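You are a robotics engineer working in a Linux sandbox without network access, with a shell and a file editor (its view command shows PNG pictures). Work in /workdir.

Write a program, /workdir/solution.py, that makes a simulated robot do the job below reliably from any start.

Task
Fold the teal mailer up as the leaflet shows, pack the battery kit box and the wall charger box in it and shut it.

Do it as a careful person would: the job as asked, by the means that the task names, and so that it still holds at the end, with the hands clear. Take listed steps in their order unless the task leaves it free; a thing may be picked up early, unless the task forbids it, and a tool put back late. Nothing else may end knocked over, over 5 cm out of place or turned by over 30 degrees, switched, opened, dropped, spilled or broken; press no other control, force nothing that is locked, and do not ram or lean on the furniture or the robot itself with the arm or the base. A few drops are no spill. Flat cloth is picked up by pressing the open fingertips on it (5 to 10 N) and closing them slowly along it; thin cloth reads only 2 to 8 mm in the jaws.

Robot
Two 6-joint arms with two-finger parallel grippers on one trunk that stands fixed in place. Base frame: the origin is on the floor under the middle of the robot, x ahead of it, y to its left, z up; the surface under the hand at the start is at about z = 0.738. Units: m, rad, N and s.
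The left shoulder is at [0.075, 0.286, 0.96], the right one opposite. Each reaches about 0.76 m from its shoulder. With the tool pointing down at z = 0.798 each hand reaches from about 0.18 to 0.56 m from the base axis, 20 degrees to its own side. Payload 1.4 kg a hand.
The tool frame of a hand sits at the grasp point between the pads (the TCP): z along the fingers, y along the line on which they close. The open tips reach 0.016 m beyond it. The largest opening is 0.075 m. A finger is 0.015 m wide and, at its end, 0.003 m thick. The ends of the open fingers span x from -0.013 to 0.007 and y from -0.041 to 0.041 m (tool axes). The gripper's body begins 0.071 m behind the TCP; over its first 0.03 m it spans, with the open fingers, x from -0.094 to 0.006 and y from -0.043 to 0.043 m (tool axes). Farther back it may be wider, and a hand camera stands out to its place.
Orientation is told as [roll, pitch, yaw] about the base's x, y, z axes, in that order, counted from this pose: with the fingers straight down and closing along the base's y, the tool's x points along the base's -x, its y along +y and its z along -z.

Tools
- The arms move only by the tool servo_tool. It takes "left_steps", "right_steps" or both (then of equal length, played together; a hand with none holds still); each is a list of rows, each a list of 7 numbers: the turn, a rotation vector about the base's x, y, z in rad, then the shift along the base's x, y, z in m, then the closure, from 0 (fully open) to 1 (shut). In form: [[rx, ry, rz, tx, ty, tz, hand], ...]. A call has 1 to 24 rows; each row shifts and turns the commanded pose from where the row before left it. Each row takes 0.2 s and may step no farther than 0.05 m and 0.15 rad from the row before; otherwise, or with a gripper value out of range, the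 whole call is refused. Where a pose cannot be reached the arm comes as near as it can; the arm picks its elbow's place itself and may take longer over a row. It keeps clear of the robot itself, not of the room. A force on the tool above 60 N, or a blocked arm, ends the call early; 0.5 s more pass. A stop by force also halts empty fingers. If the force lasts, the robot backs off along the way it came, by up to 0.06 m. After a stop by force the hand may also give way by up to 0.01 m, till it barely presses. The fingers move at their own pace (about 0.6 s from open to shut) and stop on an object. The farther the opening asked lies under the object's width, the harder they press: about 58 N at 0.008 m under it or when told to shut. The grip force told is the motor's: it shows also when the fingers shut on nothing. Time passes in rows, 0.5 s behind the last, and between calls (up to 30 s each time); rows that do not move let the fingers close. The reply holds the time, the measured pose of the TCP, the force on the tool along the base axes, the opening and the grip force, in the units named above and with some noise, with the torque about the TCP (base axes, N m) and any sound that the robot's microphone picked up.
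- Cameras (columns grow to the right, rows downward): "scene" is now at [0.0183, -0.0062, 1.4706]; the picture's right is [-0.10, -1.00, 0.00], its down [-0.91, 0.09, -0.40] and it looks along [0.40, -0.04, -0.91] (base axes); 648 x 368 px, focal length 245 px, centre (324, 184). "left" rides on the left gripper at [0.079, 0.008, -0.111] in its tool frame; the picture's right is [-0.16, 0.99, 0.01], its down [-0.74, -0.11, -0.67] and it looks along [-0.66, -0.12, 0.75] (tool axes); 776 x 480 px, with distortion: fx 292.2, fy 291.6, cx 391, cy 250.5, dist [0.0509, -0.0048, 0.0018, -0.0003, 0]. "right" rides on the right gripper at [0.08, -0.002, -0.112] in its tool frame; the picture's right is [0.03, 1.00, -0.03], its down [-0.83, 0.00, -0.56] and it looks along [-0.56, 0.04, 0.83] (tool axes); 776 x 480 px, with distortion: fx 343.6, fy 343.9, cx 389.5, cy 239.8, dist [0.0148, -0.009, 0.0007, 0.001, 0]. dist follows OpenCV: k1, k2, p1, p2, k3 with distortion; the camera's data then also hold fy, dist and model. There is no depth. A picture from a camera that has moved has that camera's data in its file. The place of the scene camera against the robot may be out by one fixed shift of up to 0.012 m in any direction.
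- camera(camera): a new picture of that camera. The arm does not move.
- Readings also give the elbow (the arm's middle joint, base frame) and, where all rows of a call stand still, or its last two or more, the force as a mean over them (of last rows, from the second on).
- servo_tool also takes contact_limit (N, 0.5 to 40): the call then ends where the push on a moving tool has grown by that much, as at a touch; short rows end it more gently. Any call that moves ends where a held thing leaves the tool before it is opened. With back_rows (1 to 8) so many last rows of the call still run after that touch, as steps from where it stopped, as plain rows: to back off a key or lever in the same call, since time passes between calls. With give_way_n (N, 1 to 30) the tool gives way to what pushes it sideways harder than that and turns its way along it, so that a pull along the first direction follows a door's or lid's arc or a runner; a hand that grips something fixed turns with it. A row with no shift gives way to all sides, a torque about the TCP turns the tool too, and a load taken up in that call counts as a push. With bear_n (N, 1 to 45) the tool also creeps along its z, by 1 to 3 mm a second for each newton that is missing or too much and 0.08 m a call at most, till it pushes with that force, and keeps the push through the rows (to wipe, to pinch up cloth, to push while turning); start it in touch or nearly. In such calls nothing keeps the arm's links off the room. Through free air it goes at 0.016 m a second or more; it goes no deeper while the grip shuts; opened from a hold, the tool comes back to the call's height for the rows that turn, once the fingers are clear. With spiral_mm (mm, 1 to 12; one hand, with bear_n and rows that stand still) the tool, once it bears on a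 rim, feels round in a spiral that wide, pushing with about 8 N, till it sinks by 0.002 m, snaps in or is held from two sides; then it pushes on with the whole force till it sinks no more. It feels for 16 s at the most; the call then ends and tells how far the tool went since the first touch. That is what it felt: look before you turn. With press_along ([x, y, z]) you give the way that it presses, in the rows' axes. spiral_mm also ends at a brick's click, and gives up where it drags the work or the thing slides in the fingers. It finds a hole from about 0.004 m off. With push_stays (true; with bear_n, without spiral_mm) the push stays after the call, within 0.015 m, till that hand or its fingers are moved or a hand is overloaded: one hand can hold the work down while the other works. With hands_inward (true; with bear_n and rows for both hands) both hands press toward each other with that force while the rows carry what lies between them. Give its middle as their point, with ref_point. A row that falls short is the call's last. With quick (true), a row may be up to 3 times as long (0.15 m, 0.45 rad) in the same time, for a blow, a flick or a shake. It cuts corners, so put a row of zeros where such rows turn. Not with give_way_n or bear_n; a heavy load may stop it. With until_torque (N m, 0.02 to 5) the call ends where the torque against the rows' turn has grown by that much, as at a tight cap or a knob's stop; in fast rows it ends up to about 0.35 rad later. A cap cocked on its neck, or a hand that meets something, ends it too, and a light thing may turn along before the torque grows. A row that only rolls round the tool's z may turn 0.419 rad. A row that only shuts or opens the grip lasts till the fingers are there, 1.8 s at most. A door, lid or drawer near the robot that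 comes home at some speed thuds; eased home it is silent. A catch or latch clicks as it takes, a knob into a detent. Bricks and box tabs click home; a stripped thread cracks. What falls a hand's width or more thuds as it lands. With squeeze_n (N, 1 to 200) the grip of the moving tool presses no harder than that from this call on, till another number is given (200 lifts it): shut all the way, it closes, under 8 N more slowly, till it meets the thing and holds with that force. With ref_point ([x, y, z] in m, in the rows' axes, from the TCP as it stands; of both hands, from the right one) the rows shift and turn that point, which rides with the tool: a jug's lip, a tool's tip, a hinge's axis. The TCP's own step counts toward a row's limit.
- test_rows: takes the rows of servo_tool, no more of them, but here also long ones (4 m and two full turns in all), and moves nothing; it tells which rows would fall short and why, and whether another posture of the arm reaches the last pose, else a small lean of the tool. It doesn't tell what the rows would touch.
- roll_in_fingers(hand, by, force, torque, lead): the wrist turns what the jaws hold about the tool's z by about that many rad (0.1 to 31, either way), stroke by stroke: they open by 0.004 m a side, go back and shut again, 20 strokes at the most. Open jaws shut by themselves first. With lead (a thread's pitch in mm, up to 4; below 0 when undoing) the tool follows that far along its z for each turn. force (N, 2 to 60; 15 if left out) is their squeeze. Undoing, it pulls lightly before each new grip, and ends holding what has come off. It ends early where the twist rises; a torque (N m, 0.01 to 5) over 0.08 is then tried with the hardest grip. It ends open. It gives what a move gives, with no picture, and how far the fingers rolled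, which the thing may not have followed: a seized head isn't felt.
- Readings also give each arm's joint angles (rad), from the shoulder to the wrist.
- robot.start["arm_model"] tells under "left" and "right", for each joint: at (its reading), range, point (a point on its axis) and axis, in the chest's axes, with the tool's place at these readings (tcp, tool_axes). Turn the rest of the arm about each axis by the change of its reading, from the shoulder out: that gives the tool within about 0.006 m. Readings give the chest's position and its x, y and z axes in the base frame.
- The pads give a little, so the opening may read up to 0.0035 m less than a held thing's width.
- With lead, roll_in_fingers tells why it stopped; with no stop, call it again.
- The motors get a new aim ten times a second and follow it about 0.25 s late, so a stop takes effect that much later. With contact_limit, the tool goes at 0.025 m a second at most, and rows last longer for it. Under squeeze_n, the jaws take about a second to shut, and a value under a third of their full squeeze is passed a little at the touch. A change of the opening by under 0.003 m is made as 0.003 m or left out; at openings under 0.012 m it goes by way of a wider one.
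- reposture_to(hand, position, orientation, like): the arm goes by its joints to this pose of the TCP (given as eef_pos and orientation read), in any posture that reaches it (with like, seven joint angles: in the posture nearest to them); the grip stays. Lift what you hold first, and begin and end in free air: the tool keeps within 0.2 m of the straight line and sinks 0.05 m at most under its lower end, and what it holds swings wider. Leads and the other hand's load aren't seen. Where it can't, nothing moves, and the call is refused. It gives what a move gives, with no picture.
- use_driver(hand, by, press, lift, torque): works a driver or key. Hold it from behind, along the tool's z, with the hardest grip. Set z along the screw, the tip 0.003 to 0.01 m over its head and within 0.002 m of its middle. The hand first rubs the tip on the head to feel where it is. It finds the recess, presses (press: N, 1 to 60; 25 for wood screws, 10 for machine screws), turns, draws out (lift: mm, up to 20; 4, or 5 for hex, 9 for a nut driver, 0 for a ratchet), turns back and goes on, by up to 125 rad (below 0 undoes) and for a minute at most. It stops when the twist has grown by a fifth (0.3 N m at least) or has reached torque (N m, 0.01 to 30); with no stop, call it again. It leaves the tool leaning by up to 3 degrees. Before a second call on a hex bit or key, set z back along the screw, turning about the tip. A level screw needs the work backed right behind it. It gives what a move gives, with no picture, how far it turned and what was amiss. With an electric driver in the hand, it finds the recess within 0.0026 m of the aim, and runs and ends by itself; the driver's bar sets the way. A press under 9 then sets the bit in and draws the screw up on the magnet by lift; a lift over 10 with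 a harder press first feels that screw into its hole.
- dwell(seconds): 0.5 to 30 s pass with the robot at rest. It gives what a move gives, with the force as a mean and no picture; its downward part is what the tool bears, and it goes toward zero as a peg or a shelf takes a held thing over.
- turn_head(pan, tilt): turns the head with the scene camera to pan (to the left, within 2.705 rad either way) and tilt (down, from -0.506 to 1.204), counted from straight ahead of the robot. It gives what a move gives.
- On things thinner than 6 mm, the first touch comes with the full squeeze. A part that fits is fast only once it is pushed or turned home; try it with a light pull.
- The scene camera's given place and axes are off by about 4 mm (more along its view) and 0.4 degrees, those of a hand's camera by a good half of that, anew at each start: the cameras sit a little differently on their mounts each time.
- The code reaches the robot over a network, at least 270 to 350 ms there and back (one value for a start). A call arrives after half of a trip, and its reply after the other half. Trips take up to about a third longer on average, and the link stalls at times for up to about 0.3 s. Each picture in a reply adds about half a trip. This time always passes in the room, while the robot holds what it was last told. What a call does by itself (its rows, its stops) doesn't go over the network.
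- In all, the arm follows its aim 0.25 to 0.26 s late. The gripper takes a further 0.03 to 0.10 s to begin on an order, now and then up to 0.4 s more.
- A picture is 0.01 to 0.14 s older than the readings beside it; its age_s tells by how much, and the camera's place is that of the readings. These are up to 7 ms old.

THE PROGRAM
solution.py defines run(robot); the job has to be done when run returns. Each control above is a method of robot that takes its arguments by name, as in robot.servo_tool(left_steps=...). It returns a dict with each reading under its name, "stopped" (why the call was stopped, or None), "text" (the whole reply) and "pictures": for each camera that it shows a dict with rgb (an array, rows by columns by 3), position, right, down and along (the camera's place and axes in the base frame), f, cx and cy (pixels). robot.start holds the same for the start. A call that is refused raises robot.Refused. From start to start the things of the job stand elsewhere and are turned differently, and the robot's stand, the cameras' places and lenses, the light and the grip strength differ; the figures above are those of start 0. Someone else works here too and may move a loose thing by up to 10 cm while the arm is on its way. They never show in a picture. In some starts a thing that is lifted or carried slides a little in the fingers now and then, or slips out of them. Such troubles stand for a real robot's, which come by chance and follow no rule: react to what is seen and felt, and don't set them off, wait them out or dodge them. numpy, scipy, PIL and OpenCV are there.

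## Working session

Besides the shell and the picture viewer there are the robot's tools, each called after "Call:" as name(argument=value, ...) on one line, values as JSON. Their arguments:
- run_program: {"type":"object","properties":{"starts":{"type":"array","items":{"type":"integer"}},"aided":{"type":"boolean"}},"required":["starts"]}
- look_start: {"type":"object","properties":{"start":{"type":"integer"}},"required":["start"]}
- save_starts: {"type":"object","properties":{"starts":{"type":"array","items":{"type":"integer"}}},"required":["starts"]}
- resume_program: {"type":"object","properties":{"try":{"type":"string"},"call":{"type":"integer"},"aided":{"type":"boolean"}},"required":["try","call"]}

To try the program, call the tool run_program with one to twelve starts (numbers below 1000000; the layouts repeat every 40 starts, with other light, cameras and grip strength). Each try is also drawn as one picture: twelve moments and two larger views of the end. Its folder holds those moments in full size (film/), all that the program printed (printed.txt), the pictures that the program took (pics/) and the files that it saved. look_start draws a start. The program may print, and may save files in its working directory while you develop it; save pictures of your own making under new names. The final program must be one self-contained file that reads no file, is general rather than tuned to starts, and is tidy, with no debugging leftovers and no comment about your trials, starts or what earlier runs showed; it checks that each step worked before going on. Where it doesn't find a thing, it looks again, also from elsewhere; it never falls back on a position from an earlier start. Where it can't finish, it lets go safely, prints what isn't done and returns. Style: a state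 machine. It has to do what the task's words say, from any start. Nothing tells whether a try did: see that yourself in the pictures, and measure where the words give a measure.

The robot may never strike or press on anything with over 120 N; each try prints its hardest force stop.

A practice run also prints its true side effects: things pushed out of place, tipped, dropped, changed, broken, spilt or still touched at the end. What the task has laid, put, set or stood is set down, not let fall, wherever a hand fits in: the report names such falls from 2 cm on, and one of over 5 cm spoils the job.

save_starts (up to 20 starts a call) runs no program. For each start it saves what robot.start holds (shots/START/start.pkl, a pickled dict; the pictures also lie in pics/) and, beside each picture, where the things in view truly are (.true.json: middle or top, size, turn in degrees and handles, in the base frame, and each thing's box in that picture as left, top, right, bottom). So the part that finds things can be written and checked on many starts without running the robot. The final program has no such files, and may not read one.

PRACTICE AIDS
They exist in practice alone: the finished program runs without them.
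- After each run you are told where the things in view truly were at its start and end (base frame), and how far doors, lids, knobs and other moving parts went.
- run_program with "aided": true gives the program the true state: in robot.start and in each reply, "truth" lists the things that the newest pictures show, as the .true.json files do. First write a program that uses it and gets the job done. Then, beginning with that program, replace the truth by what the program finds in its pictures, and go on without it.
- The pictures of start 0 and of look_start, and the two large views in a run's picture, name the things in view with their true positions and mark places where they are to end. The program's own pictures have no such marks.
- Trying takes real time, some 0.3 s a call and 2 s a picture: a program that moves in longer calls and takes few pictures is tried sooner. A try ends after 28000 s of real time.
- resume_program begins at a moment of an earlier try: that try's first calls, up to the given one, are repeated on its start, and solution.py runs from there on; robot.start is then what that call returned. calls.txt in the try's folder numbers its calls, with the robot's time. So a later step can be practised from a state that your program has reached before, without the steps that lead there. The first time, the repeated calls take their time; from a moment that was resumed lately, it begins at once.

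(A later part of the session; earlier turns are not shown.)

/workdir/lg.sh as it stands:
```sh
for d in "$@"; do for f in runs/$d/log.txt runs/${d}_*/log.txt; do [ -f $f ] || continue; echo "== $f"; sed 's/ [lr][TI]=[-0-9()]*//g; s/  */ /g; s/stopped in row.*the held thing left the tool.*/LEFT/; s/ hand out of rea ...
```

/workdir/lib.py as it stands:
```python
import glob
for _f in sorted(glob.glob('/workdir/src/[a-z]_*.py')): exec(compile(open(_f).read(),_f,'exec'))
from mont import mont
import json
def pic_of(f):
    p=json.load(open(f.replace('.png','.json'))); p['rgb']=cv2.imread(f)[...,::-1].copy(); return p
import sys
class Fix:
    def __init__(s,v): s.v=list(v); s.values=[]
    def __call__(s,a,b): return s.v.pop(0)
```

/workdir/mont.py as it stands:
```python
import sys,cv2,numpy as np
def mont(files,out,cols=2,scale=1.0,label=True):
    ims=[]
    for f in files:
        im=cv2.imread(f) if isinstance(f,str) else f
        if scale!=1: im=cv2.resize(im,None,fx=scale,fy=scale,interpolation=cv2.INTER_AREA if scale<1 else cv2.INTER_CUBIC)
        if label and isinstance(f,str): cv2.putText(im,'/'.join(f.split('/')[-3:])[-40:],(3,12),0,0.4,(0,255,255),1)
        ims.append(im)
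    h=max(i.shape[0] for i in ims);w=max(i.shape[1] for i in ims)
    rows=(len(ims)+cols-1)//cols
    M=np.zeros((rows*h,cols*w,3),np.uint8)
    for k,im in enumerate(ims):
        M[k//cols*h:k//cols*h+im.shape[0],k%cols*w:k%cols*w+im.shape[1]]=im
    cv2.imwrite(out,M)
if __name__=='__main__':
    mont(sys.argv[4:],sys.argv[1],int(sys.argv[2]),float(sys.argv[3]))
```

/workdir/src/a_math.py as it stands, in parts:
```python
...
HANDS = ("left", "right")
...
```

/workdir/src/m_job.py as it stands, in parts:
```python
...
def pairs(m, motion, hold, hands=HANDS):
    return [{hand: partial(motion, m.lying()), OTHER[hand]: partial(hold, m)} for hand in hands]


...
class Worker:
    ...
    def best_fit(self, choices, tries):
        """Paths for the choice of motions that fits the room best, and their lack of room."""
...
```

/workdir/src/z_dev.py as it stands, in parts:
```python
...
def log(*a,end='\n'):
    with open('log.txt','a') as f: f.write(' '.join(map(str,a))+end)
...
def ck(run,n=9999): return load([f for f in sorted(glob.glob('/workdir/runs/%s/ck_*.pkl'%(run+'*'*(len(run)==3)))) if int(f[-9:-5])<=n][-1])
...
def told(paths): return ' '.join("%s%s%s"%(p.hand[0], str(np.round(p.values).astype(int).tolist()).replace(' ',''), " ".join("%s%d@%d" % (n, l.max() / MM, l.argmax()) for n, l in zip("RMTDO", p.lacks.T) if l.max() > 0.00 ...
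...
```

Call:
run_program(starts=[8,14,17,21,24,27,29,31], aided=true)

```text
start 8: the program ran to its end; ended at 1531 s after 662 calls; force stops 0; side effects: none; picture: runs/141_start8/film.png
truly, at the start (base frame, m): teal mailer middle [0.423, 0.217, 0.74], turned -103.0 degrees; battery kit box middle [0.3, -0.073, 0.749], turned 81.0 degrees; teal mailer inside top [0.427, 0.216, 0.742], turned -103.0 degrees; wall charger box middle [0.523, -0.101, 0.753], turned -1.0 degrees; teal mailer front wall middle [0.325, 0.239, 0.74], turned to 0.0 degrees (shut 90.0, open 0.0); teal mailer left front ear middle [0.356, 0.371, 0.74], turned to -0.0 degrees (shut 90.0, open 0.0); teal mailer left outer wall middle [0.455, 0.356, 0.74], turned to 0.0 degrees (shut 90.0, open 0.0); teal mailer left wall top middle [0.463, 0.393, 0.74], turned to 0.0 degrees (shut 90.0, open 0.0); teal mailer back wall middle [0.522, 0.195, 0.74], turned to -0.0 degrees (shut 90.0, open 0.0); teal mailer right front ear middle [0.296, 0.107, 0.74], turned to -0.0 degrees (shut 90.0, open 0.0); lens ring middle [0.453, -0.441, 0.753], turned -100.0 degrees; lens ring middle [0.462, -0.391, 0.753], turned -100.0 degrees; teal mailer right outer wall middle [0.392, 0.077, 0.74], turned to 0.0 degrees (shut 90.0, open 0.0); teal mailer left back ear middle [0.55, 0.327, 0.74], turned to 0.0 degrees (shut 90.0, open 0.0); teal mailer left inner wall middle [0.471, 0.43, 0.74], turned to 0.0 degrees (shut 90.0, open 0.0); camera module middle [0.473, -0.328, 0.755], turned -100.0 degrees
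truly, at the end (base frame, m): lens ring middle [0.453, -0.441, 0.753], turned -100.0 degrees; lens ring middle [0.462, -0.391, 0.753], turned -100.0 degrees; loudspeaker middle [0.508, -0.455, 0.755], turned -100.0 degrees; camera module middle [0.472, -0.328, 0.755], turned -100.0 degrees; sim reader middle [0.517, -0.399, 0.755], turned -100.0 degrees; yellow cloth middle [0.501, 0.682, 0.755], its own corners [[0.585, 0.691, 0.744], [0.531, 0.631, 0.741], [0.414, 0.666, 0.74], [0.471, 0.796, 0.74]], 29% lying open; parts carrier middle [0.534, -0.378, 0.747], turned -100.0 degrees; vibration motor middle [0.528, -0.34, 0.755], turned -100.0 degrees; camera module middle [0.482, -0.278, 0.755], turned -100.0 degrees; teal mailer left wall top middle [0.418, 0.182, 0.81], turned to 82.2 degrees (shut 90.0, open 0.0); charging coil middle [0.579, -0.484, 0.753], turned -100.0 degrees; teal mailer left outer wall middle [0.418, 0.186, 0.775], turned to 89.7 degrees (shut 90.0, open 0.0); teal mailer left inner wall middle [0.417, 0.179, 0.776], turned to 97.9 degrees (shut 90.0, open 0.0); teal mailer left lid wing middle [0.417, 0.175, 0.781], turned to 88.4 degrees (shut 90.0, open 0.0); phone battery pack middle [0.592, -0.405, 0.755], turned -100.0 degrees; earpiece middle [0.537, -0.288, 0.755], turned -100.0 degrees
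truly, parts that move: teal mailer front wall turns from 90 (shut) to 0 (open) degrees: 0 at the start, 0 to 144.2 on the way, 89.2 at the end; teal mailer left front ear turns from 90 (shut) to 0 (open) degrees: -0 at the start, -14.5 to 157.6 on the way, 89.6 at the end; teal mailer left outer wall turns from 90 (shut) to 0 (open) degrees: 0 at the start, -2.2 to 92.6 on the way, 89.7 at the end; teal mailer left wall top turns from 90 (shut) to 0 (open) degrees: 0 at the start, -0.4 to 88.9 on the way, 82.2 at the end; teal mailer back wall turns from 90 (shut) to 0 (open) degrees: -0 at the start, -0 to 143.1 on the way, 91.1 at the end; teal mailer right front ear turns from 90 (shut) to 0 (open) degrees: -0 at the start, -14.5 to 158.1 on the way, 89.6 at the end; teal mailer right outer wall turns from 90 (shut) to 0 (open) degrees: 0 at the start, -1.3 to 90.4 on the way, 89.6 at the end; teal mailer left back ear turns from 90 (shut) to 0 (open) degrees: 0 at the start, -11 to 154 on the way, 89.6 at the end

start 14: the program ran to its end; ended at 1203 s after 540 calls; force stops 0; side effects: none; picture: runs/141_start14/film.png
truly, at the start (base frame, m): teal mailer middle [0.315, 0.16, 0.743], turned -67.0 degrees; battery kit box middle [0.337, -0.135, 0.751], turned 115.0 degrees; teal mailer inside top [0.319, 0.161, 0.745], turned -67.0 degrees; wall charger box middle [0.604, -0.099, 0.755], turned -117.0 degrees; teal mailer back wall middle [0.408, 0.199, 0.743], turned to -0.0 degrees (shut 90.0, open 0.0); teal mailer right inner wall middle [0.4, -0.041, 0.743], turned to 0.0 degrees (shut 90.0, open 0.0); teal mailer right front ear middle [0.276, -0.003, 0.743], turned to -0.0 degrees (shut 90.0, open 0.0); teal mailer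 left outer wall middle [0.26, 0.292, 0.743], turned to 0.0 degrees (shut 90.0, open 0.0); teal mailer left back ear middle [0.355, 0.323, 0.743], turned to 0.0 degrees (shut 90.0, open 0.0); teal mailer right wall top middle [0.385, -0.007, 0.743], turned to 0.0 degrees (shut 90.0, open 0.0); teal mailer front wall middle [0.222, 0.121, 0.743], turned to 0.0 degrees (shut 90.0, open 0.0); teal mailer right outer wall middle [0.371, 0.028, 0.743], turned to 0.0 degrees (shut 90.0, open 0.0); camera module middle [0.409, -0.251, 0.76], turned -84.0 degrees; teal mailer left wall top middle [0.245, 0.327, 0.743], turned to 0.0 degrees (shut 90.0, open 0.0); teal mailer lid middle [0.5, 0.238, 0.743], turned to -0.0 degrees (shut 90.0, open 0.0); teal mailer left front ear middle [0.171, 0.246, 0.743], turned to -0.0 degrees (shut 90.0, open 0.0)
truly, at the end (base frame, m): teal mailer middle [0.429, 0.153, 0.743], turned -89.0 degrees; battery kit box middle [0.302, -0.246, 0.751], turned -30.0 degrees; teal mailer inside top [0.433, 0.153, 0.745], turned -89.0 degrees; wall charger box middle [0.34, -0.427, 0.755], turned 90.0 degrees; lens ring middle [0.425, -0.419, 0.758], turned -84.0 degrees; yellow cloth middle [0.242, 0.679, 0.76], its own corners [[0.322, 0.709, 0.748], [0.284, 0.638, 0.744], [0.163, 0.642, 0.743], [0.182, 0.782, 0.745]], 29% lying open; lens ring middle [0.42, -0.367, 0.758], turned -84.0 degrees; teal mailer left front ear middle [0.34, 0.287, 0.769], turned to 0.3 degrees (shut 90.0, open 0.0); teal mailer left inner wall middle [0.427, 0.371, 0.744], turned to 0.3 degrees (shut 90.0, open 0.0); loudspeaker middle [0.478, -0.418, 0.76], turned -84.0 degrees; teal mailer left wall top middle [0.427, 0.334, 0.744], turned to 0.4 degrees (shut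 90.0, open 0.0); camera module middle [0.414, -0.303, 0.76], turned -84.0 degrees; sim reader middle [0.473, -0.36, 0.76], turned -84.0 degrees; teal mailer left lid wing middle [0.512, 0.277, 0.877], turned to 0.0 degrees (shut 90.0, open 0.0); teal mailer left outer wall middle [0.428, 0.296, 0.743], turned to -0.0 degrees (shut 90.0, open 0.0); vibration motor middle [0.467, -0.3, 0.76], turned -84.0 degrees
truly, parts that move: teal mailer back wall turns from 90 (shut) to 0 (open) degrees: -0 at the start, -0 to 141.4 on the way, 76.4 at the end; teal mailer right inner wall turns from 90 (shut) to 0 (open) degrees: 0 at the start, -0.1 to 0.2 on the way, 0.2 at the end; teal mailer right front ear turns from 90 (shut) to 0 (open) degrees: -0 at the start, -0 to 0.2 on the way, 0.1 at the end; teal mailer left outer wall turns from 90 (shut) to 0 (open) degrees: 0 at the start, -0.1 to 2.8 on the way, -0 at the end; teal mailer left back ear turns from 90 (shut) to 0 (open) degrees: 0 at the start, -6.8 to 0.2 on the way, -0.8 at the end; teal mailer right wall top turns from 90 (shut) to 0 (open) degrees: 0 at the start, -0.1 to 0.2 on the way, 0.2 at the end; teal mailer front wall turns from 90 (shut) to 0 (open) degrees: 0 at the start, -0.1 to 96.7 on the way, 51.1 at the end; teal mailer right outer wall turns from 90 (shut) to 0 (open) degrees: 0 at the start, -0.1 to 2.1 on the way, 0.1 at the end

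start 17: the program ran to its end; ended at 1814 s after 793 calls; force stops 0; side effects: none; picture: runs/141_start17/film.png
truly, at the start (base frame, m): teal mailer middle [0.352, 0.317, 0.738], turned -96.0 degrees; battery kit box middle [0.419, -0.043, 0.747], turned -137.0 degrees; teal mailer inside top [0.356, 0.316, 0.74], turned -96.0 degrees; wall charger box middle [0.599, 0.084, 0.75], turned 45.0 degrees; teal mailer left front ear middle [0.268, 0.462, 0.738], turned to -0.0 degrees (shut 90.0, open 0.0); teal mailer front wall middle [0.252, 0.328, 0.738], turned to 0.0 degrees (shut 90.0, open 0.0); teal mailer left outer wall middle [0.368, 0.459, 0.738], turned to 0.0 degrees (shut 90.0, open 0.0); teal mailer left wall top middle [0.372, 0.496, 0.738], turned to 0.0 degrees (shut 90.0, open 0.0); teal mailer left inner wall middle [0.377, 0.533, 0.738], turned to 0.0 degrees (shut 90.0, open 0.0); teal mailer left back ear middle [0.466, 0.44, 0.738], turned to 0.0 degrees (shut 90.0, open 0.0); teal mailer back wall middle [0.453, 0.305, 0.738], turned to -0.0 degrees (shut 90.0, open 0.0); teal mailer right front ear middle [0.238, 0.194, 0.738], turned to -0.0 degrees (shut 90.0, open 0.0); teal mailer right outer wall middle [0.336, 0.175, 0.738], turned to 0.0 degrees (shut 90.0, open 0.0); lens ring middle [0.561, -0.289, 0.753], turned -77.0 degrees; lens ring middle [0.551, -0.246, 0.753], turned -77.0 degrees; teal mailer right wall top middle [0.332, 0.137, 0.738], turned to 0.0 degrees (shut 90.0, open 0.0)
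truly, at the end (base frame, m): teal mailer middle [0.359, 0.07, 0.738], turned -93.0 degrees; yellow cloth middle [0.244, 0.758, 0.755], its own corners [[0.319, 0.795, 0.743], [0.29, 0.721, 0.739], [0.169, 0.711, 0.738], [0.172, 0.853, 0.74]], 29% lying open; teal mailer left wall top middle [0.365, 0.175, 0.808], turned to 81.1 degrees (shut 90.0, open 0.0); teal mailer left lid wing middle [0.361, 0.168, 0.794], turned to 88.1 degrees (shut 90.0, open 0.0); teal mailer left outer wall middle [0.366, 0.178, 0.773], turned to 89.7 degrees (shut 90.0, open 0.0); teal mailer left inner wall middle [0.365, 0.172, 0.775], turned to 99.2 degrees (shut 90.0, open 0.0); lens ring middle [0.561, -0.289, 0.753], turned -77.0 degrees; lens ring middle [0.551, -0.246, 0.753], turned -77.0 degrees
truly, parts that move: teal mailer left front ear turns from 90 (shut) to 0 (open) degrees: -0 at the start, -7.7 to 157.7 on the way, 89.6 at the end; teal mailer front wall turns from 90 (shut) to 0 (open) degrees: 0 at the start, 0 to 141.5 on the way, 89.3 at the end; teal mailer left outer wall turns from 90 (shut) to 0 (open) degrees: 0 at the start, -6.2 to 92.8 on the way, 89.7 at the end; teal mailer left wall top turns from 90 (shut) to 0 (open) degrees: 0 at the start, -0.4 to 84.9 on the way, 81.1 at the end; teal mailer left inner wall turns from 90 (shut) to 0 (open) degrees: 0 at the start, 0 to 112.8 on the way, 99.2 at the end; teal mailer left back ear turns from 90 (shut) to 0 (open) degrees: 0 at the start, -7.9 to 155.4 on the way, 89.6 at the end; teal mailer back wall turns from 90 (shut) to 0 (open) degrees: -0 at the start, -0 to 141.9 on the way, 91.1 at the end; teal mailer right front ear turns from 90 (shut) to 0 (open) degrees: -0 at the start, -7.1 to 158.7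 on the way, 89.6 at the end

start 21: the program ran to its end; ended at 1388 s after 584 calls; force stops 0; side effects: none; picture: runs/141_start21/film.png
truly, at the start (base frame, m): teal mailer middle [0.416, 0.169, 0.746], turned -80.0 degrees; battery kit box middle [0.618, -0.127, 0.754], turned -136.0 degrees; teal mailer inside top [0.42, 0.17, 0.747], turned -80.0 degrees; wall charger box middle [0.44, -0.171, 0.758], turned 89.0 degrees; teal mailer left front ear middle [0.293, 0.284, 0.746], turned to -0.0 degrees (shut 90.0, open 0.0); teal mailer front wall middle [0.317, 0.151, 0.746], turned to 0.0 degrees (shut 90.0, open 0.0); teal mailer left outer wall middle [0.39, 0.31, 0.746], turned to 0.0 degrees (shut 90.0, open 0.0); teal mailer left wall top middle [0.383, 0.347, 0.746], turned to 0.0 degrees (shut 90.0, open 0.0); teal mailer left inner wall middle [0.376, 0.384, 0.746], turned to 0.0 degrees (shut 90.0, open 0.0); teal mailer left back ear middle [0.489, 0.32, 0.746], turned to 0.0 degrees (shut 90.0, open 0.0); teal mailer back wall middle [0.515, 0.188, 0.746], turned to -0.0 degrees (shut 90.0, open 0.0); teal mailer right front ear middle [0.342, 0.018, 0.746], turned to -0.0 degrees (shut 90.0, open 0.0); teal mailer right outer wall middle [0.442, 0.029, 0.746], turned to 0.0 degrees (shut 90.0, open 0.0); teal mailer right wall top middle [0.449, -0.009, 0.746], turned to 0.0 degrees (shut 90.0, open 0.0); teal mailer right back ear middle [0.539, 0.055, 0.746], turned to 0.0 degrees (shut 90.0, open 0.0); lens ring middle [0.595, -0.409, 0.76], turned -79.0 degrees
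truly, at the end (base frame, m): yellow cloth middle [0.299, 0.618, 0.763], its own corners [[0.374, 0.656, 0.751], [0.345, 0.582, 0.747], [0.224, 0.572, 0.745], [0.227, 0.714, 0.747]], 29% lying open; teal mailer left wall top middle [0.402, 0.166, 0.815], turned to 92.6 degrees (shut 90.0, open 0.0); lens ring middle [0.604, -0.459, 0.76], turned -79.0 degrees; lens ring middle [0.595, -0.409, 0.76], turned -79.0 degrees; teal mailer left outer wall middle [0.403, 0.169, 0.781], turned to 89.6 degrees (shut 90.0, open 0.0); camera module middle [0.583, -0.347, 0.762], turned -79.0 degrees; teal mailer left inner wall middle [0.402, 0.163, 0.781], turned to 87.8 degrees (shut 90.0, open 0.0); teal mailer left lid wing middle [0.403, 0.158, 0.787], turned to 88.1 degrees (shut 90.0, open 0.0); white tray middle [0.566, 0.7, 0.757], turned -78.0 degrees; camera module middle [0.574, -0.298, 0.762], turned -79.0 degrees; loudspeaker middle [0.653, -0.454, 0.762], turned -79.0 degrees; sim reader middle [0.642, -0.398, 0.762], turned -79.0 degrees
truly, parts that move: teal mailer left front ear turns from 90 (shut) to 0 (open) degrees: -0 at the start, -20.4 to 157.5 on the way, 89.6 at the end; teal mailer front wall turns from 90 (shut) to 0 (open) degrees: 0 at the start, 0 to 146.3 on the way, 89.3 at the end; teal mailer left outer wall turns from 90 (shut) to 0 (open) degrees: 0 at the start, -2.3 to 92 on the way, 89.6 at the end; teal mailer left wall top turns from 90 (shut) to 0 (open) degrees: 0 at the start, -0.4 to 94.4 on the way, 92.6 at the end; teal mailer left inner wall turns from 90 (shut) to 0 (open) degrees: 0 at the start, 0 to 122.7 on the way, 87.8 at the end; teal mailer left back ear turns from 90 (shut) to 0 (open) degrees: 0 at the start, -19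 to 153.7 on the way, 89.6 at the end; teal mailer back wall turns from 90 (shut) to 0 (open) degrees: -0 at the start, -0 to 146 on the way, 90.8 at the end; teal mailer right front ear turns from 90 (shut) to 0 (open) degrees: -0 at the start, -20.4 to 157.5 on the way, 89.6 at the end

start 24: the program ran to its end; ended at 1611 s after 681 calls; force stops 0; side effects: none; picture: runs/141_start24/film.png
truly, at the start (base frame, m): teal mailer middle [0.422, 0.194, 0.741], turned -98.0 degrees; battery kit box middle [0.295, -0.148, 0.749], turned -106.0 degrees; teal mailer inside top [0.426, 0.194, 0.743], turned -98.0 degrees; wall charger box middle [0.574, -0.078, 0.753], turned 5.0 degrees; lens ring middle [0.402, -0.457, 0.756], turned -103.0 degrees; lens ring middle [0.413, -0.414, 0.756], turned -103.0 degrees; loudspeaker middle [0.454, -0.473, 0.758], turned -103.0 degrees; sim reader middle [0.466, -0.424, 0.758], turned -103.0 degrees; camera module middle [0.425, -0.359, 0.758], turned -103.0 degrees; vibration motor middle [0.477, -0.373, 0.758], turned -103.0 degrees; parts carrier middle [0.482, -0.407, 0.748], turned -103.0 degrees; charging coil middle [0.522, -0.503, 0.756], turned -103.0 degrees; camera module middle [0.435, -0.316, 0.758], turned -103.0 degrees; teal mailer front wall middle [0.322, 0.208, 0.741], turned to 0.0 degrees (shut 90.0, open 0.0); phone battery pack middle [0.538, -0.435, 0.758], turned -103.0 degrees; earpiece middle [0.488, -0.328, 0.758], turned -103.0 degrees
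truly, at the end (base frame, m): lens ring middle [0.402, -0.457, 0.756], turned -103.0 degrees; lens ring middle [0.413, -0.414, 0.756], turned -103.0 degrees; loudspeaker middle [0.454, -0.473, 0.758], turned -103.0 degrees; camera module middle [0.425, -0.359, 0.758], turned -103.0 degrees; sim reader middle [0.466, -0.424, 0.758], turned -103.0 degrees; yellow cloth middle [0.436, 0.675, 0.758], its own corners [[0.519, 0.687, 0.746], [0.468, 0.625, 0.742], [0.35, 0.654, 0.741], [0.397, 0.788, 0.742]], 29% lying open; vibration motor middle [0.477, -0.373, 0.758], turned -103.0 degrees; camera module middle [0.435, -0.316, 0.758], turned -103.0 degrees; parts carrier middle [0.482, -0.407, 0.748], turned -103.0 degrees; charging coil middle [0.522, -0.503, 0.756], turned -103.0 degrees; phone battery pack middle [0.538, -0.435, 0.758], turned -103.0 degrees; earpiece middle [0.488, -0.328, 0.758], turned -103.0 degrees; teal mailer left wall top middle [0.405, 0.186, 0.81], turned to 92.6 degrees (shut 90.0, open 0.0); charging port board middle [0.55, -0.38, 0.758], turned -103.0 degrees; teal mailer left outer wall middle [0.405, 0.19, 0.776], turned to 89.6 degrees (shut 90.0, open 0.0); teal mailer left inner wall middle [0.405, 0.183, 0.776], turned to 87.8 degrees (shut 90.0, open 0.0)
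truly, parts that move: teal mailer front wall turns from 90 (shut) to 0 (open) degrees: 0 at the start, 0 to 148.1 on the way, 89.2 at the end; teal mailer left front ear turns from 90 (shut) to 0 (open) degrees: -0 at the start, -25.4 to 157.9 on the way, 89.6 at the end; teal mailer left inner wall turns from 90 (shut) to 0 (open) degrees: 0 at the start, 0 to 106.7 on the way, 87.8 at the end; teal mailer left wall top turns from 90 (shut) to 0 (open) degrees: 0 at the start, -0.4 to 98.3 on the way, 92.6 at the end; teal mailer left outer wall turns from 90 (shut) to 0 (open) degrees: 0 at the start, -1.8 to 91.8 on the way, 89.6 at the end; teal mailer back wall turns from 90 (shut) to 0 (open) degrees: -0 at the start, -0 to 144.8 on the way, 91.1 at the end; teal mailer right outer wall turns from 90 (shut) to 0 (open) degrees: 0 at the start, -2 to 90.4 on the way, 89.7 at the end; teal mailer right front ear turns from 90 (shut) to 0 (open) degrees: -0 at the start, -25.4 to 157.8 on the way, 89.6 at the end

start 27: the program ran to its end; ended at 1598 s after 658 calls; force stops 0; side effects: none; picture: runs/141_start27/film.png
truly, at the start (base frame, m): teal mailer middle [0.336, 0.15, 0.733], turned -87.0 degrees; battery kit box middle [0.521, -0.104, 0.741], turned 102.0 degrees; teal mailer inside top [0.34, 0.15, 0.735], turned -87.0 degrees; wall charger box middle [0.351, -0.163, 0.744], turned 53.0 degrees; teal mailer left outer wall middle [0.33, 0.293, 0.733], turned to 0.0 degrees (shut 90.0, open 0.0); teal mailer back wall middle [0.438, 0.155, 0.733], turned to -0.0 degrees (shut 90.0, open 0.0); teal mailer front wall middle [0.236, 0.146, 0.733], turned to 0.0 degrees (shut 90.0, open 0.0); teal mailer left back ear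 middle [0.43, 0.29, 0.733], turned to 0.0 degrees (shut 90.0, open 0.0); lens ring middle [0.389, -0.451, 0.748], turned -117.0 degrees; teal mailer left wall top middle [0.328, 0.331, 0.733], turned to 0.0 degrees (shut 90.0, open 0.0); teal mailer left front ear middle [0.231, 0.28, 0.733], turned to -0.0 degrees (shut 90.0, open 0.0); lens ring middle [0.41, -0.41, 0.748], turned -117.0 degrees; teal mailer left inner wall middle [0.326, 0.368, 0.733], turned to 0.0 degrees (shut 90.0, open 0.0); loudspeaker middle [0.432, -0.477, 0.749], turned -117.0 degrees; camera module middle [0.436, -0.359, 0.75], turned -117.0 degrees; sim reader middle [0.456, -0.432, 0.749], turned -117.0 degrees
truly, at the end (base frame, m): teal mailer middle [0.426, 0.081, 0.733], turned -95.0 degrees; battery kit box middle [0.411, 0.044, 0.744], turned -5.0 degrees; wall charger box middle [0.412, 0.12, 0.747], turned -6.0 degrees; lens ring middle [0.389, -0.451, 0.748], turned -117.0 degrees; yellow cloth middle [0.343, 0.637, 0.75], its own corners [[0.426, 0.653, 0.738], [0.377, 0.589, 0.734], [0.258, 0.612, 0.732], [0.299, 0.748, 0.734]], 29% lying open; loudspeaker middle [0.432, -0.477, 0.749], turned -117.0 degrees; lens ring middle [0.41, -0.41, 0.748], turned -117.0 degrees; sim reader middle [0.456, -0.432, 0.749], turned -117.0 degrees; camera module middle [0.436, -0.359, 0.75], turned -117.0 degrees; charging coil middle [0.486, -0.521, 0.747], turned -117.0 degrees; parts carrier middle [0.476, -0.418, 0.74], turned -117.0 degrees; vibration motor middle [0.48, -0.384, 0.749], turned -117.0 degrees; phone battery pack middle [0.519, -0.458, 0.75], turned -117.0 degrees; camera module middle [0.457, -0.319, 0.75], turned -117.0 degrees; earpiece middle [0.502, -0.342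, 0.749], turned -117.0 degrees; charging port board middle [0.545, -0.406, 0.749], turned -117.0 degrees
truly, parts that move: teal mailer left outer wall turns from 90 (shut) to 0 (open) degrees: 0 at the start, -4.6 to 93.1 on the way, 89.6 at the end; teal mailer back wall turns from 90 (shut) to 0 (open) degrees: -0 at the start, -0 to 140.8 on the way, 90.5 at the end; teal mailer front wall turns from 90 (shut) to 0 (open) degrees: 0 at the start, 0 to 140.8 on the way, 89.4 at the end; teal mailer left back ear turns from 90 (shut) to 0 (open) degrees: 0 at the start, -7.8 to 153.3 on the way, 89.6 at the end; teal mailer left wall top turns from 90 (shut) to 0 (open) degrees: 0 at the start, -0.3 to 94.2 on the way, 88.4 at the end; teal mailer left front ear turns from 90 (shut) to 0 (open) degrees: -0 at the start, -7.5 to 157.5 on the way, 89.6 at the end; teal mailer left inner wall turns from 90 (shut) to 0 (open) degrees: 0 at the start, 0 to 119.9 on the way, 91 at the end; teal mailer lid turns from 90 (shut) to 0 (open) degrees: -0 at the start, -6.1 to 80.4 on the way, 50.2 at the end

start 29: the program ran to its end; ended at 1661 s after 714 calls; force stops 0; side effects: none; picture: runs/141_start29/film.png
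truly, at the start (base frame, m): teal mailer middle [0.385, 0.162, 0.74], turned -101.0 degrees; battery kit box middle [0.331, -0.156, 0.747], turned 60.0 degrees; teal mailer inside top [0.389, 0.162, 0.742], turned -101.0 degrees; wall charger box middle [0.487, -0.181, 0.753], turned 85.0 degrees; loudspeaker middle [0.357, -0.532, 0.757], turned -100.0 degrees; sim reader middle [0.367, -0.475, 0.757], turned -100.0 degrees; lens ring middle [0.303, -0.518, 0.755], turned -100.0 degrees; lens ring middle [0.312, -0.468, 0.755], turned -100.0 degrees; vibration motor middle [0.378, -0.416, 0.756], turned -100.0 degrees; parts carrier middle [0.384, -0.454, 0.747], turned -100.0 degrees; camera module middle [0.323, -0.404, 0.757], turned -100.0 degrees; teal mailer front wall middle [0.286, 0.181, 0.74], turned to 0.0 degrees (shut 90.0, open 0.0); phone battery pack middle [0.442, -0.482, 0.757], turned -100.0 degrees; charging coil middle [0.428, -0.561, 0.754], turned -100.0 degrees; charging port board middle [0.454, -0.418, 0.756], turned -100.0 degrees; earpiece middle [0.387, -0.363, 0.757], turned -100.0 degrees
truly, at the end (base frame, m): lens ring middle [0.303, -0.518, 0.755], turned -100.0 degrees; lens ring middle [0.312, -0.468, 0.755], turned -100.0 degrees; loudspeaker middle [0.357, -0.532, 0.757], turned -100.0 degrees; sim reader middle [0.367, -0.475, 0.757], turned -100.0 degrees; camera module middle [0.323, -0.404, 0.757], turned -100.0 degrees; vibration motor middle [0.378, -0.416, 0.756], turned -100.0 degrees; parts carrier middle [0.384, -0.454, 0.747], turned -100.0 degrees; camera module middle [0.332, -0.354, 0.757], turned -100.0 degrees; charging coil middle [0.428, -0.561, 0.754], turned -100.0 degrees; phone battery pack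 middle [0.442, -0.482, 0.757], turned -100.0 degrees; earpiece middle [0.387, -0.363, 0.757], turned -100.0 degrees; charging port board middle [0.454, -0.418, 0.756], turned -100.0 degrees; yellow cloth middle [0.448, 0.605, 0.757], its own corners [[0.533, 0.611, 0.745], [0.476, 0.554, 0.741], [0.361, 0.592, 0.74], [0.42, 0.721, 0.741]], 29% lying open; logic board middle [0.463, -0.366, 0.756], turned -100.0 degrees; teal mailer left wall top middle [0.402, 0.173, 0.809], turned to 89.2 degrees (shut 90.0, open 0.0); teal mailer left outer wall middle [0.402, 0.176, 0.775], turned to 89.6 degrees (shut 90.0, open 0.0)
truly, parts that move: teal mailer front wall turns from 90 (shut) to 0 (open) degrees: 0 at the start, -0.4 to 142.1 on the way, 89.2 at the end; teal mailer left outer wall turns from 90 (shut) to 0 (open) degrees: 0 at the start, -1.2 to 92.5 on the way, 89.6 at the end; teal mailer back wall turns from 90 (shut) to 0 (open) degrees: -0 at the start, -0 to 142.9 on the way, 91.1 at the end; teal mailer left front ear turns from 90 (shut) to 0 (open) degrees: -0 at the start, -10.3 to 157.7 on the way, 89.6 at the end; teal mailer left wall top turns from 90 (shut) to 0 (open) degrees: 0 at the start, -0.4 to 92 on the way, 89.2 at the end; teal mailer left back ear turns from 90 (shut) to 0 (open) degrees: 0 at the start, -10.9 to 152.6 on the way, 89.6 at the end; teal mailer left inner wall turns from 90 (shut) to 0 (open) degrees: 0 at the start, -0.1 to 121.6 on the way, 91.1 at the end; teal mailer left lid wing turns from 90 (shut) to 0 (open) degrees: 0 at the start, 0 to 94 on the way, 88.1 at the end

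start 31: the program ran to its end; ended at 1496 s after 629 calls; force stops 0; side effects: none; picture: runs/141_start31/film.png
truly, at the start (base frame, m): teal mailer middle [0.388, 0.172, 0.737], turned -97.0 degrees; battery kit box middle [0.519, -0.106, 0.744], turned 180.0 degrees; teal mailer inside top [0.392, 0.171, 0.738], turned -97.0 degrees; wall charger box middle [0.299, -0.139, 0.748], turned 29.0 degrees; teal mailer front wall middle [0.288, 0.185, 0.737], turned to 0.0 degrees (shut 90.0, open 0.0); teal mailer left front ear middle [0.307, 0.319, 0.737], turned to -0.0 degrees (shut 90.0, open 0.0); teal mailer left outer wall middle [0.407, 0.314, 0.737], turned to 0.0 degrees (shut 90.0, open 0.0); teal mailer left wall top middle [0.412, 0.351, 0.737], turned to 0.0 degrees (shut 90.0, open 0.0); teal mailer back wall middle [0.489, 0.159, 0.737], turned to -0.0 degrees (shut 90.0, open 0.0); lens ring middle [0.429, -0.453, 0.75], turned -97.0 degrees; teal mailer right front ear middle [0.272, 0.051, 0.737], turned to -0.0 degrees (shut 90.0, open 0.0); lens ring middle [0.423, -0.502, 0.75], turned -97.0 degrees; camera module middle [0.437, -0.393, 0.752], turned -97.0 degrees; teal mailer left inner wall middle [0.417, 0.388, 0.737], turned to 0.0 degrees (shut 90.0, open 0.0); teal mailer left back ear middle [0.505, 0.293, 0.737], turned to 0.0 degrees (shut 90.0, open 0.0); teal mailer right outer wall middle [0.37, 0.03, 0.737], turned to 0.0 degrees (shut 90.0, open 0.0)
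truly, at the end (base frame, m): lens ring middle [0.423, -0.502, 0.75], turned -97.0 degrees; lens ring middle [0.429, -0.453, 0.75], turned -97.0 degrees; yellow cloth middle [0.395, 0.631, 0.753], its own corners [[0.478, 0.645, 0.741], [0.428, 0.582, 0.738], [0.31, 0.608, 0.736], [0.354, 0.743, 0.738]], 29% lying open; camera module middle [0.437, -0.393, 0.752], turned -97.0 degrees; loudspeaker middle [0.479, -0.513, 0.752], turned -97.0 degrees; sim reader middle [0.485, -0.458, 0.752], turned -97.0 degrees; camera module middle [0.443, -0.344, 0.752], turned -97.0 degrees; vibration motor middle [0.492, -0.401, 0.752], turned -97.0 degrees; parts carrier middle [0.501, -0.437, 0.743], turned -97.0 degrees; earpiece middle [0.498, -0.351, 0.752], turned -97.0 degrees; charging coil middle [0.551, -0.537, 0.749], turned -97.0 degrees; phone battery pack middle [0.561, -0.461, 0.752], turned -97.0 degrees; charging port board middle [0.568, -0.399, 0.751], turned -97.0 degrees; teal mailer left wall top middle [0.407, 0.176, 0.806], turned to 86.9 degrees (shut 90.0, open 0.0); teal mailer left outer wall middle [0.407, 0.179, 0.771], turned to 89.6 degrees (shut 90.0, open 0.0); logic board middle [0.574, -0.35, 0.751], turned -97.0 degrees
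truly, parts that move: teal mailer front wall turns from 90 (shut) to 0 (open) degrees: 0 at the start, 0 to 147.7 on the way, 89.2 at the end; teal mailer left front ear turns from 90 (shut) to 0 (open) degrees: -0 at the start, -25.7 to 157.6 on the way, 89.6 at the end; teal mailer left outer wall turns from 90 (shut) to 0 (open) degrees: 0 at the start, -1.6 to 91.8 on the way, 89.6 at the end; teal mailer left wall top turns from 90 (shut) to 0 (open) degrees: 0 at the start, -0.4 to 90.2 on the way, 86.9 at the end; teal mailer back wall turns from 90 (shut) to 0 (open) degrees: -0 at the start, -0 to 147.2 on the way, 91.1 at the end; teal mailer right front ear turns from 90 (shut) to 0 (open) degrees: -0 at the start, -25.7 to 157.6 on the way, 89.6 at the end; teal mailer left inner wall turns from 90 (shut) to 0 (open) degrees: 0 at the start, 0 to 116.5 on the way, 92.9 at the end; teal mailer left back ear turns from 90 (shut) to 0 (open) degrees: 0 at the start, -25.2 to 153.9 on the way, 89.6 at the end
```

```bash
cd /workdir; python3 sx.py 141
```

```text
start14 drag.l drag.l 166:lf.l drag.l drag.l rf.l drag.r drag.r rb.r drag.r drag.r cb.r cf.r drag.r cb.r cf.r drag.r cf.r drag.r cb.r cf.r drag.r cf.r drag.r cf.r drag.r Not done: crease front did not work, so the mailer is not fo END done 540 real 1409 cpu 145 | 0.93 @430,160/0.6
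start17 !![clear: battery kit box has been moved] dc.l dc.l !![clear: mailer has been moved] drag.l drag.l 243:lf.l drag.l rf.r rb.r cb.r cf.r drag.r cb.r cf.r !![walls: mailer has been moved] cf.r drag.l cbe.l drag.l tfe.l cbe.r tfe.r ls.l ls.r sb.r 550:ls.r(M9@9) 568:FS.l *cc drag.l ll.r 620:FS.r *cc tw.l tw.r tf.r 746:lw.l TUCK.r ?rW=74(89) END done 793 real 2246 cpu 203 | 0.82 @370,71/-3.7 lid=90(79) flap=95(99) rW=74(89)
start21 !![clear: wall charger box has been moved] dc.r dc.r drag.l 137:lf.r rf.r drag.l rb.l cb.r cb.r cf.r drag.l cbe.l tfe.l cbe.r tfe.r ls.l ls.r sb.l 386:FS.l *cc 408:FS.r *cc tw.l tw.r tf.r 538:lw.l TUCK.r END done 584 real 1731 cpu 148 | 0.79 lid=93 flap=95(88)
start24 drag.l 144:lf.l drag.l drag.l drag.l rf.r drag.r rb.r cb.r cb.r cf.r cbe.l tfe.l cbe.r tfe.r ls.l ls.r sb.r 439:FS.l *cc ll.r ls.r 492:FS.r *cc tw.l tw.r tf.r 633:lw.l TUCK.r END done 681 real 2004 cpu 171 | 0.82 lid=94 flap=95(89)
start27 drag.l 104:lf.r rf.r drag.l drag.r rb.r drag.r cb.r cf.r drag.l cb.r cf.r drag.l cbe.l tfe.l cbe.r tfe.r ls.l ls.r sb.r 412:FS.l *cc ll.r 451:FS.r *cc drag.l tw.l tw.r tf.r 596:lw.l TUCK.r drag.l ?lid=129(50),flap=116(74) END done 658 real 2014 cpu 207 | 0.62 @423,72/-5.6 lid=129(50) flap=116(74)
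start29 !![clear: (right hand): held thing left tool; commanded pose is] 121:lf.l drag.l lift_ear.r 172:lf.r rf.r drag.r rb.r cb.r cb.r cf.l drag.l cb.r cf.l drag.l cf.r drag.l cbe.l tfe.l cbe.r tfe.r ls.l ls.r sb.r 491:FS.l *cc drag.l 539:FS.r *cc tw.l tw.r tf.r 669:lw.l TUCK.r END done 714 real 2137 cpu 180 | 0.80 lid=94 flap=95(89)
start31 !![clear: battery kit box has been moved] drag.l 160:lf.l drag.l rf.r drag.r rb.r cb.r cb.r cf.r cbe.l tfe.l cbe.r tfe.r ls.l ls.r sb.l 410:FS.l *cc 439:FS.r *cc drag.l tw.l tw.r tf.r 583:lw.l TUCK.r END done 629 real 1852 cpu 179 | 0.78 lid=93 flap=95(89)
start8 drag.l 111:lf.l drag.l rf.r drag.r rb.r cb.r cf.r cb.l cf.r !![walls: mailer has been moved] cf.r !![walls: mailer has been moved] cf.r !![walls: mailer has been moved] cbe.l cbe.l tfe.l cbe.r tfe.r ls.l ls.r sb.l 419:FS.l(R7@0,O12@1,M7@1,B7@0) *cc ll.r 463:FS.r *cc drag.l tw.l tw.r tf.r 615:lw.l TUCK.r END done 662 real 1998 cpu 185 | 0.80 @416,63/-2.5 lid=93 flap=95(89)
```

```bash
cd /workdir && sh lg.sh 141_start17 | tail -n 5 | cut -c1-250; sh lg.sh 141_start27 | tail -n 6 | cut -c1-250; for s in 17 27 21; do echo == $s; n=$(grep "PLAN tuck" runs/141_start$s/log.txt | cut -d' ' -f1); awk -v n=$n '$1>n && $1<n+19' runs/141_start$s/moves.txt | sed 's/ q[0-9.]*//g' | cut -c1-130; done; sed -n '/^def hold_rim/,/^def shift_carton/p' src/h_folds.py; grep -n -A6 "def closed" src/d_blank.py
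```

```text
713 PLAN twist_wing r[2,222,50,20] l[-30,43,35] > 0.72 rW=54
729 PLAN twist_flap r[-16,37,22,26] l[-25,45,38] 11s > 0.73 @432,71/-2.4 flap=79
746 PLAN lead_wings l[61,5,35] r[61,3,33] > 0.74 @367,76/-6.2 lid=38 lW=89 rW=78(87)
764 PLAN tuck_flap r[10,25] l[15,0,20,38] > 0.82 @370,71/-3.7 lid=90(79) flap=95(99) rW=74(89)
END done 793 real 2246 cpu 203
562 PLAN twist_wing r[3,222,50,20] l[-20,46,42] > 0.69 rW=53
578 PLAN twist_flap r[-14,34,22,27] l[-33,43,34] > 0.72 @434,70/0.4 flap=72
596 PLAN lead_wings l[62,12,34] r[62,9,34] > 0.75 @355,71/-1.9 lid=39 lW=91(87) rW=94(87)
612 PLAN tuck_flap r[10,25] l[15,0,20,38] > 0.77 @348,68/3.1 lid=66 flap=116(104)
639 PLAN drag l[15,0,20,38] r[15,-1,22,38] > 0.62 @423,72/-5.6 lid=129(50) flap=116(74)
END done 658 real 2014 cpu 207
== 17
767 |l 14,103,82 e-1.0,-1.1,1.5 F-1,1,3 p0,0,0 w0.0
769 |l 15,101,73 e0.2,-1.0,1.4 F0,1,20 p0,0,-16 w0.0
772 |l 15,101,73 e-0.1,-1.4,1.3 F1,1,20 p0,0,-16 w0.0 |r -34,-13,146 e-1.9,-2.6,1.5 F1,2,1 p0,0,0 w57.3
775 |l 12,100,73 e-2.6,-2.7,0.6 F1,1,19 p-2,0,-16 w0.0 |r -24,-14,118 e4.4,-4.6,-5.9 F-1,1,2 p4,-0,-3 w39.6
779 |l 12,100,73 e-2.7,-2.7,0.6 F3,1,20 p-2,0,-16 w0.0 |r -37,-14,104 e-1.5,-3.8,-5.2 F-1,-1,3 p4,-0,-4 w40.0
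== 27
615 |l 13,105,79 e-1.6,0.0,-0.5 F-0,2,1 p0,0,0 w0.0
618 |l 14,100,73 e-0.9,-2.2,1.3 F0,2,18 p0,0,-16 w0.0
621 |l 14,100,73 e-1.0,-2.2,1.2 F0,1,18 p0,0,-16 w0.0 |r -34,-11,149 e-0.9,-0.7,2.3 F2,3,0 p0,0,0 w60.2
623 |l 11,99,72 e-3.6,-3.3,0.4 F2,-1,17 p-2,0,-16 w0.0 |r -24,-17,119 e4.2,-7.4,-5.6 F-1,-0,2 p4,-0,-3 w40.3
627 |l 11,99,72 e-3.6,-3.3,0.4 F2,1,19 p-2,0,-16 w0.0 |r -38,-14,107 e-2.6,-3.8,-2.8 F-1,0,3 p4,-0,-4 w40.3
== 21
560 |l 14,104,81 e-1.4,-1.0,0.9 F1,0,1 p0,0,0 w0.0
562 |l 16,104,72 e1.1,1.7,0.2 F-1,-0,19 p0,0,-16 w0.0
565 |l 16,104,72 e1.1,1.7,0.2 F-1,1,19 p0,0,-16 w0.0 |r -33,-30,147 e-0.4,0.7,1.3 F3,2,0 p0,0,0 w58.4
566 |l 16,104,72 e0.7,1.8,-0.0 F-0,1,19 p-2,0,-16 w0.0 |r -26,-34,123 e2.5,-3.3,-0.9 F-2,0,2 p4,-0,-3 w39.9
570 |l 16,104,72 e0.7,1.8,-0.0 F1,1,18 p-2,0,-16 w0.0 |r -38,-34,103 e-2.4,-2.7,-6.9 F-2,-1,4 p4,-0,-4 w39.9
575 |l 17,103,72 e1.7,0.8,0.0 F-1,1,19 p0,0,-16 w0.0 |r -62,-22,119 e0.7,9.5,9.3 F-0,1,-3 p0,0,0 w55.1
def hold_rim(m, pick, hand):
    """Press on the top of the side wall, next to the wing."""
    tips = tips_at(m, hand, m.point("base", pick(15, 15), SIDE[hand] * 102.5, 72), pick(0, 30), pick(20, 25), pick(38, 12))
    down = Stop(tips, mailer=m, touch=(*side_parts(hand), hand + " wing", "lid"), speed=0.05)
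    return [down.shifted(m.vector("base", 0, SIDE[hand] * 0.025, 0.025)),
            down.shifted(m.vector("base", 0, SIDE[hand] * 0.002, 0.008), exact=True), down, replace(down, force=-16 * EZ)]


def tuck_flap(m, pick, hand):
    """One finger bends the flap in while the other brings the lid down and presses it shut."""
    y, tilt, shut = pick(10, 35), pick(25, 25), 180 - m.angles["back"]

    def stop(above, flap, inward=0.0, down=0.0, **changes):
        return astride(m.bent({"lid": shut - above, "flap": flap}), hand, ("flap", 308, y), ("lid", 238, y), tilt,
                       force=m.vector("base", inward, 0, -down), **changes)

    def pressed(above, force=0.0, **changes):
        now = m.bent({"lid": shut - above, "flap": 95})
        tips = tips_at(m, hand, now.point("lid", 238, SIDE[hand] * y, -1.5), 90, tilt, -8 - above, 27)
        return Stop(against(now, "lid", -1, tips, 54, finger=SIDE[hand]), 54, -force * EZ, now, ("lid", "flap", "front"),
                    speed=0.05, **changes)

    # Only friction holds the lid down, and it may spring up meanwhile.
    above, flap = min(shut - m.angles["lid"], 43), m.angles["flap"]
    sprung, last = stop(60, flap), pressed(0)
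    return [sprung.shifted(0.025 * EZ), sprung, stop(above + 3, flap, then="steady"), stop(above, flap + 3, 0, 1),
            stop(41, 100, 2, 2), stop(39, 119, 4, 3, then="steady"), stop(31, 119, 4, 3.5, then="steady"),
            stop(22, 117, 4, 3.5), pressed(14, 3), pressed(7, 5),
            pressed(0, 10, pause=3), last, last.shifted(0.04 * EZ)]


def lift_lid(m, pick, hand, goal=38):
    """Raise the lid again with one finger under the edge of its flap."""
    y, tilt, roll = SIDE[hand] * pick(25, 35), pick(22, 25), pick(-45, 10)

    def stop(lid, under, force=0.0, **changes):
        now = m.bent({"lid": lid})
        tips = tips_at(m, hand, now.point("flap", 327, y, 1.5), 90, tilt, roll, -WIDE / 2) @ pose(under * MM * EZ)
        return Stop(tips, WIDE, force * EZ, now, ("flap",), speed=0.05, **changes)

    lid, below = m.angles["lid"], m.vector("base", -0.008, 0, -0.008)
    return [stop(lid, -30).shifted(below), stop(lid, -8, exact=True).shifted(below), stop(lid, 18).shifted(below),
            *(stop(angle, 18, 1.5) for angle in np.linspace(lid, goal, 4)), stop(goal, -25)]


def shift_carton(m, goal, packing, carton, pick, hand):
88:    def closed(self):
89-        return self.angles["back"] + self.angles["lid"] > 176 and min(self.angles[name] for name in ("flap", "left wing", "right wing")) > 70
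90-
91-    def turned(self, angle):
92-        return Mailer(pose(self.place[:3, 3], rotv(angle * EZ) @ self.place[:3, :3]), self.angles)
93-
94-    def lying(self, tilt=0.0):
```

```bash
cd /workdir && cat > tmp/x.py <<'EOF'
from lib import *
import re
for run in sorted(glob.glob('runs/141_*'))+['runs/135_start60','runs/135_start47']:
    n=[int(l.split()[0]) for l in open(run+'/log.txt') if 'PLAN crease_front' in l][0]
    job=ck(run[5:],n)
    p,lack=job.best_fit(pairs(job.mailer,crease_front,hold_side,HANDS),1)
    print(run[5:],n,'%.0f'%(lack*1000),told(p))
EOF
python3 - < tmp/x.py
```

```text
141_start14 324 -3 r[-35,90,20,-23,-20] l[0,200,85,35]
141_start17 326 0 l[-35,87,20,-19,-20] r[0,200,85,35]
141_start21 236 -3 l[-35,90,20,-23,-20] r[0,200,85,35]
141_start24 299 -3 l[-35,90,20,-23,-20] r[0,200,85,35]
141_start27 215 -3 l[-35,90,20,-23,-20] r[0,200,85,35]
141_start29 273 -3 l[-35,90,20,-23,-20] r[0,200,85,35]
141_start31 277 -3 l[-35,90,20,-23,-20] r[0,200,85,35]
141_start8 208 -3 r[-35,90,20,-23,-20] l[0,200,85,35]
135_start60 264 -3 l[-35,90,20,-23,-20] r[0,200,85,35]
135_start47 230 -0 l[-35,90,20,-23,-20] r[0,200,85,35]
```

```bash
cd /workdir && for s in 17 27 21 24; do echo == $s; n=$(grep "PLAN tuck" runs/141_start$s/log.txt | cut -d' ' -f1); awk -v n=$n '$1>=n+15 && $1<n+24' runs/141_start$s/moves.txt | sed 's/ q[0-9.]*//g' | cut -c1-130; done; for d in runs/141_* runs/135_start{43,46,59,79}; do sh lg.sh ${d#runs/} | grep "lead_wings" | cut -c1-130; done; sed -n '/^def lead_wings/,/^def hold_rim/p' src/h_folds.py; ls runs/141_start17/pics | grep png | tail -n 7 | tr '\n' ' '; ls runs/141_start27/pics | grep png | tail -n 11 | tr '\n' ' '
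```

```text
== 17
779 |l 12,100,73 e-2.7,-2.7,0.6 F3,1,20 p-2,0,-16 w0.0 |r -37,-14,104 e-1.5,-3.8,-5.2 F-1,-1,3 p4,-0,-4 w40.0
784 |l 14,99,73 e-1.2,-3.4,1.4 F1,2,18 p0,0,-16 w0.0 |r -63,7,120 e0.2,16.9,10.8 F-0,-1,-1 p0,0,0 w52.5
785 |l 17,127,98 e1.9,-0.1,0.6 F-0,-1,-2 p0,0,0 w0.0
== 27
627 |l 11,99,72 e-3.6,-3.3,0.4 F2,1,19 p-2,0,-16 w0.0 |r -38,-14,107 e-2.6,-3.8,-2.8 F-1,0,3 p4,-0,-4 w40.3
632 |l 13,100,73 e-1.7,-3.0,1.2 F-0,1,19 p0,0,-16 w0.0 |r -63,9,121 e0.2,19.2,11.9 F-0,-1,-2 p0,0,0 w53.8
633 |l 18,128,97 e2.8,0.7,0.0 F0,0,-2 p0,0,0 w0.0
== 21
575 |l 17,103,72 e1.7,0.8,0.0 F-1,1,19 p0,0,-16 w0.0 |r -62,-22,119 e0.7,9.5,9.3 F-0,1,-3 p0,0,0 w55.1
576 |l 16,129,97 e0.9,1.0,-0.4 F-1,-1,-2 p0,0,0 w0.0
== 24
667 |l 14,102,71 e-0.8,-0.8,-0.5 F2,0,19 p-2,0,-16 w0.0 |r -36,9,108 e-0.4,-2.0,-1.8 F-2,0,3 p4,-0,-4 w40.3
672 |l 16,102,72 e1.3,-0.8,0.4 F-1,-1,19 p0,0,-16 w0.0 |r -65,17,113 e-2.2,5.6,2.8 F1,-0,-2 p0,0,0 w55.2
673 |l 17,128,98 e2.3,0.4,0.7 F1,-1,-3 p0,0,0 w0.0
746 PLAN lead_wings l[61,5,35] r[61,3,33] > 0.74 @367,76/-6.2 lid=38 lW=89 rW=78(87)
538 PLAN lead_wings l[62,11,34] r[62,13,35] > 0.70 @408,71/-1.5 lid=45 lW=93(88) rW=87
633 PLAN lead_wings l[62,11,34] r[62,11,34] > 0.73 @411,81/-0.5 lid=45 lW=86 rW=88
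596 PLAN lead_wings l[62,12,34] r[62,9,34] > 0.75 @355,71/-1.9 lid=39 lW=91(87) rW=94(87)
669 PLAN lead_wings l[62,11,35] r[61,10,34] > 0.76 @411,68/0.2 lid=37 lW=88 rW=91(87)
583 PLAN lead_wings l[62,10,36] r[61,11,34] > 0.83 @411,75/1.7 lid=51 lW=89 rW=85(88)
615 PLAN lead_wings l[61,9,34] r[61,10,34] > 0.73 @410,66/-5.5 lid=38 lW=89 rW=87
561 PLAN lead_wings l[62,12,35] r[62,12,35] > 0.77 @407,74/2.7 lid=46 lW=86 rW=85
596 PLAN lead_wings l[62,9,36] r[62,11,34] > 0.76 @412,74/-1.3 lid=47 lW=87 rW=86
709 PLAN lead_wings l[62,11,34] r[61,9,34] > 0.80 @416,83/3.3 lid=48 lW=87 rW=87
599 PLAN lead_wings l[61,8,34] r[61,7,34] > 0.73 @454,73/-2.1 lid=45 flap=78 lW=88 rW=86
def lead_wings(m, pick, hand):
    """Together with the other hand: press the wings in and bring the lid down till they are between the side walls."""
    wing, inboard, tilts = hand + " wing", pick(62, 12), (pick(15, 30), pick(35, 30))

    def stop(lid, angle, inward=3.0, down=3.0):
        now = m.bent({"lid": lid, "left wing": angle, "right wing": angle})
        return astride(now, hand, ("lid", 254, inboard), (wing, 233, np.interp(lid, [55, 74], [130, 110])), np.interp(lid, [0, 60], tilts),
                       force=now.vector(wing, 0, 0, inward) - down * EZ, touch=(wing, "flap", "lid"))

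    lid, away = m.angles["lid"], m.vector("base", 0, SIDE[hand], 1)
    first, last = stop(lid, m.angles[wing], 0, 0), stop(62, 89, 0, 0)
    return [first.shifted(0.025 * away), first.shifted(0.008 * away, exact=True), first, stop(lid + 3, 80, 1.5, 0.5),
            stop(lid + 8, 102, 3, 2), stop(22, 102), stop(36, 102), stop(55, 100), stop(74, 93, 1, 2.5), last,
            last.shifted(0.03 * away)]


def hold_rim(m, pick, hand):
798_left.png 799_right.png 800_scene.png 802_scene.png 825_left.png 826_right.png 827_scene.png 650_left.png 651_right.png 652_scene.png 654_scene.png 677_left.png 678_right.png 679_scene.png 682_scene.png 694_left.png 695_right.png 696_scene.png 
```

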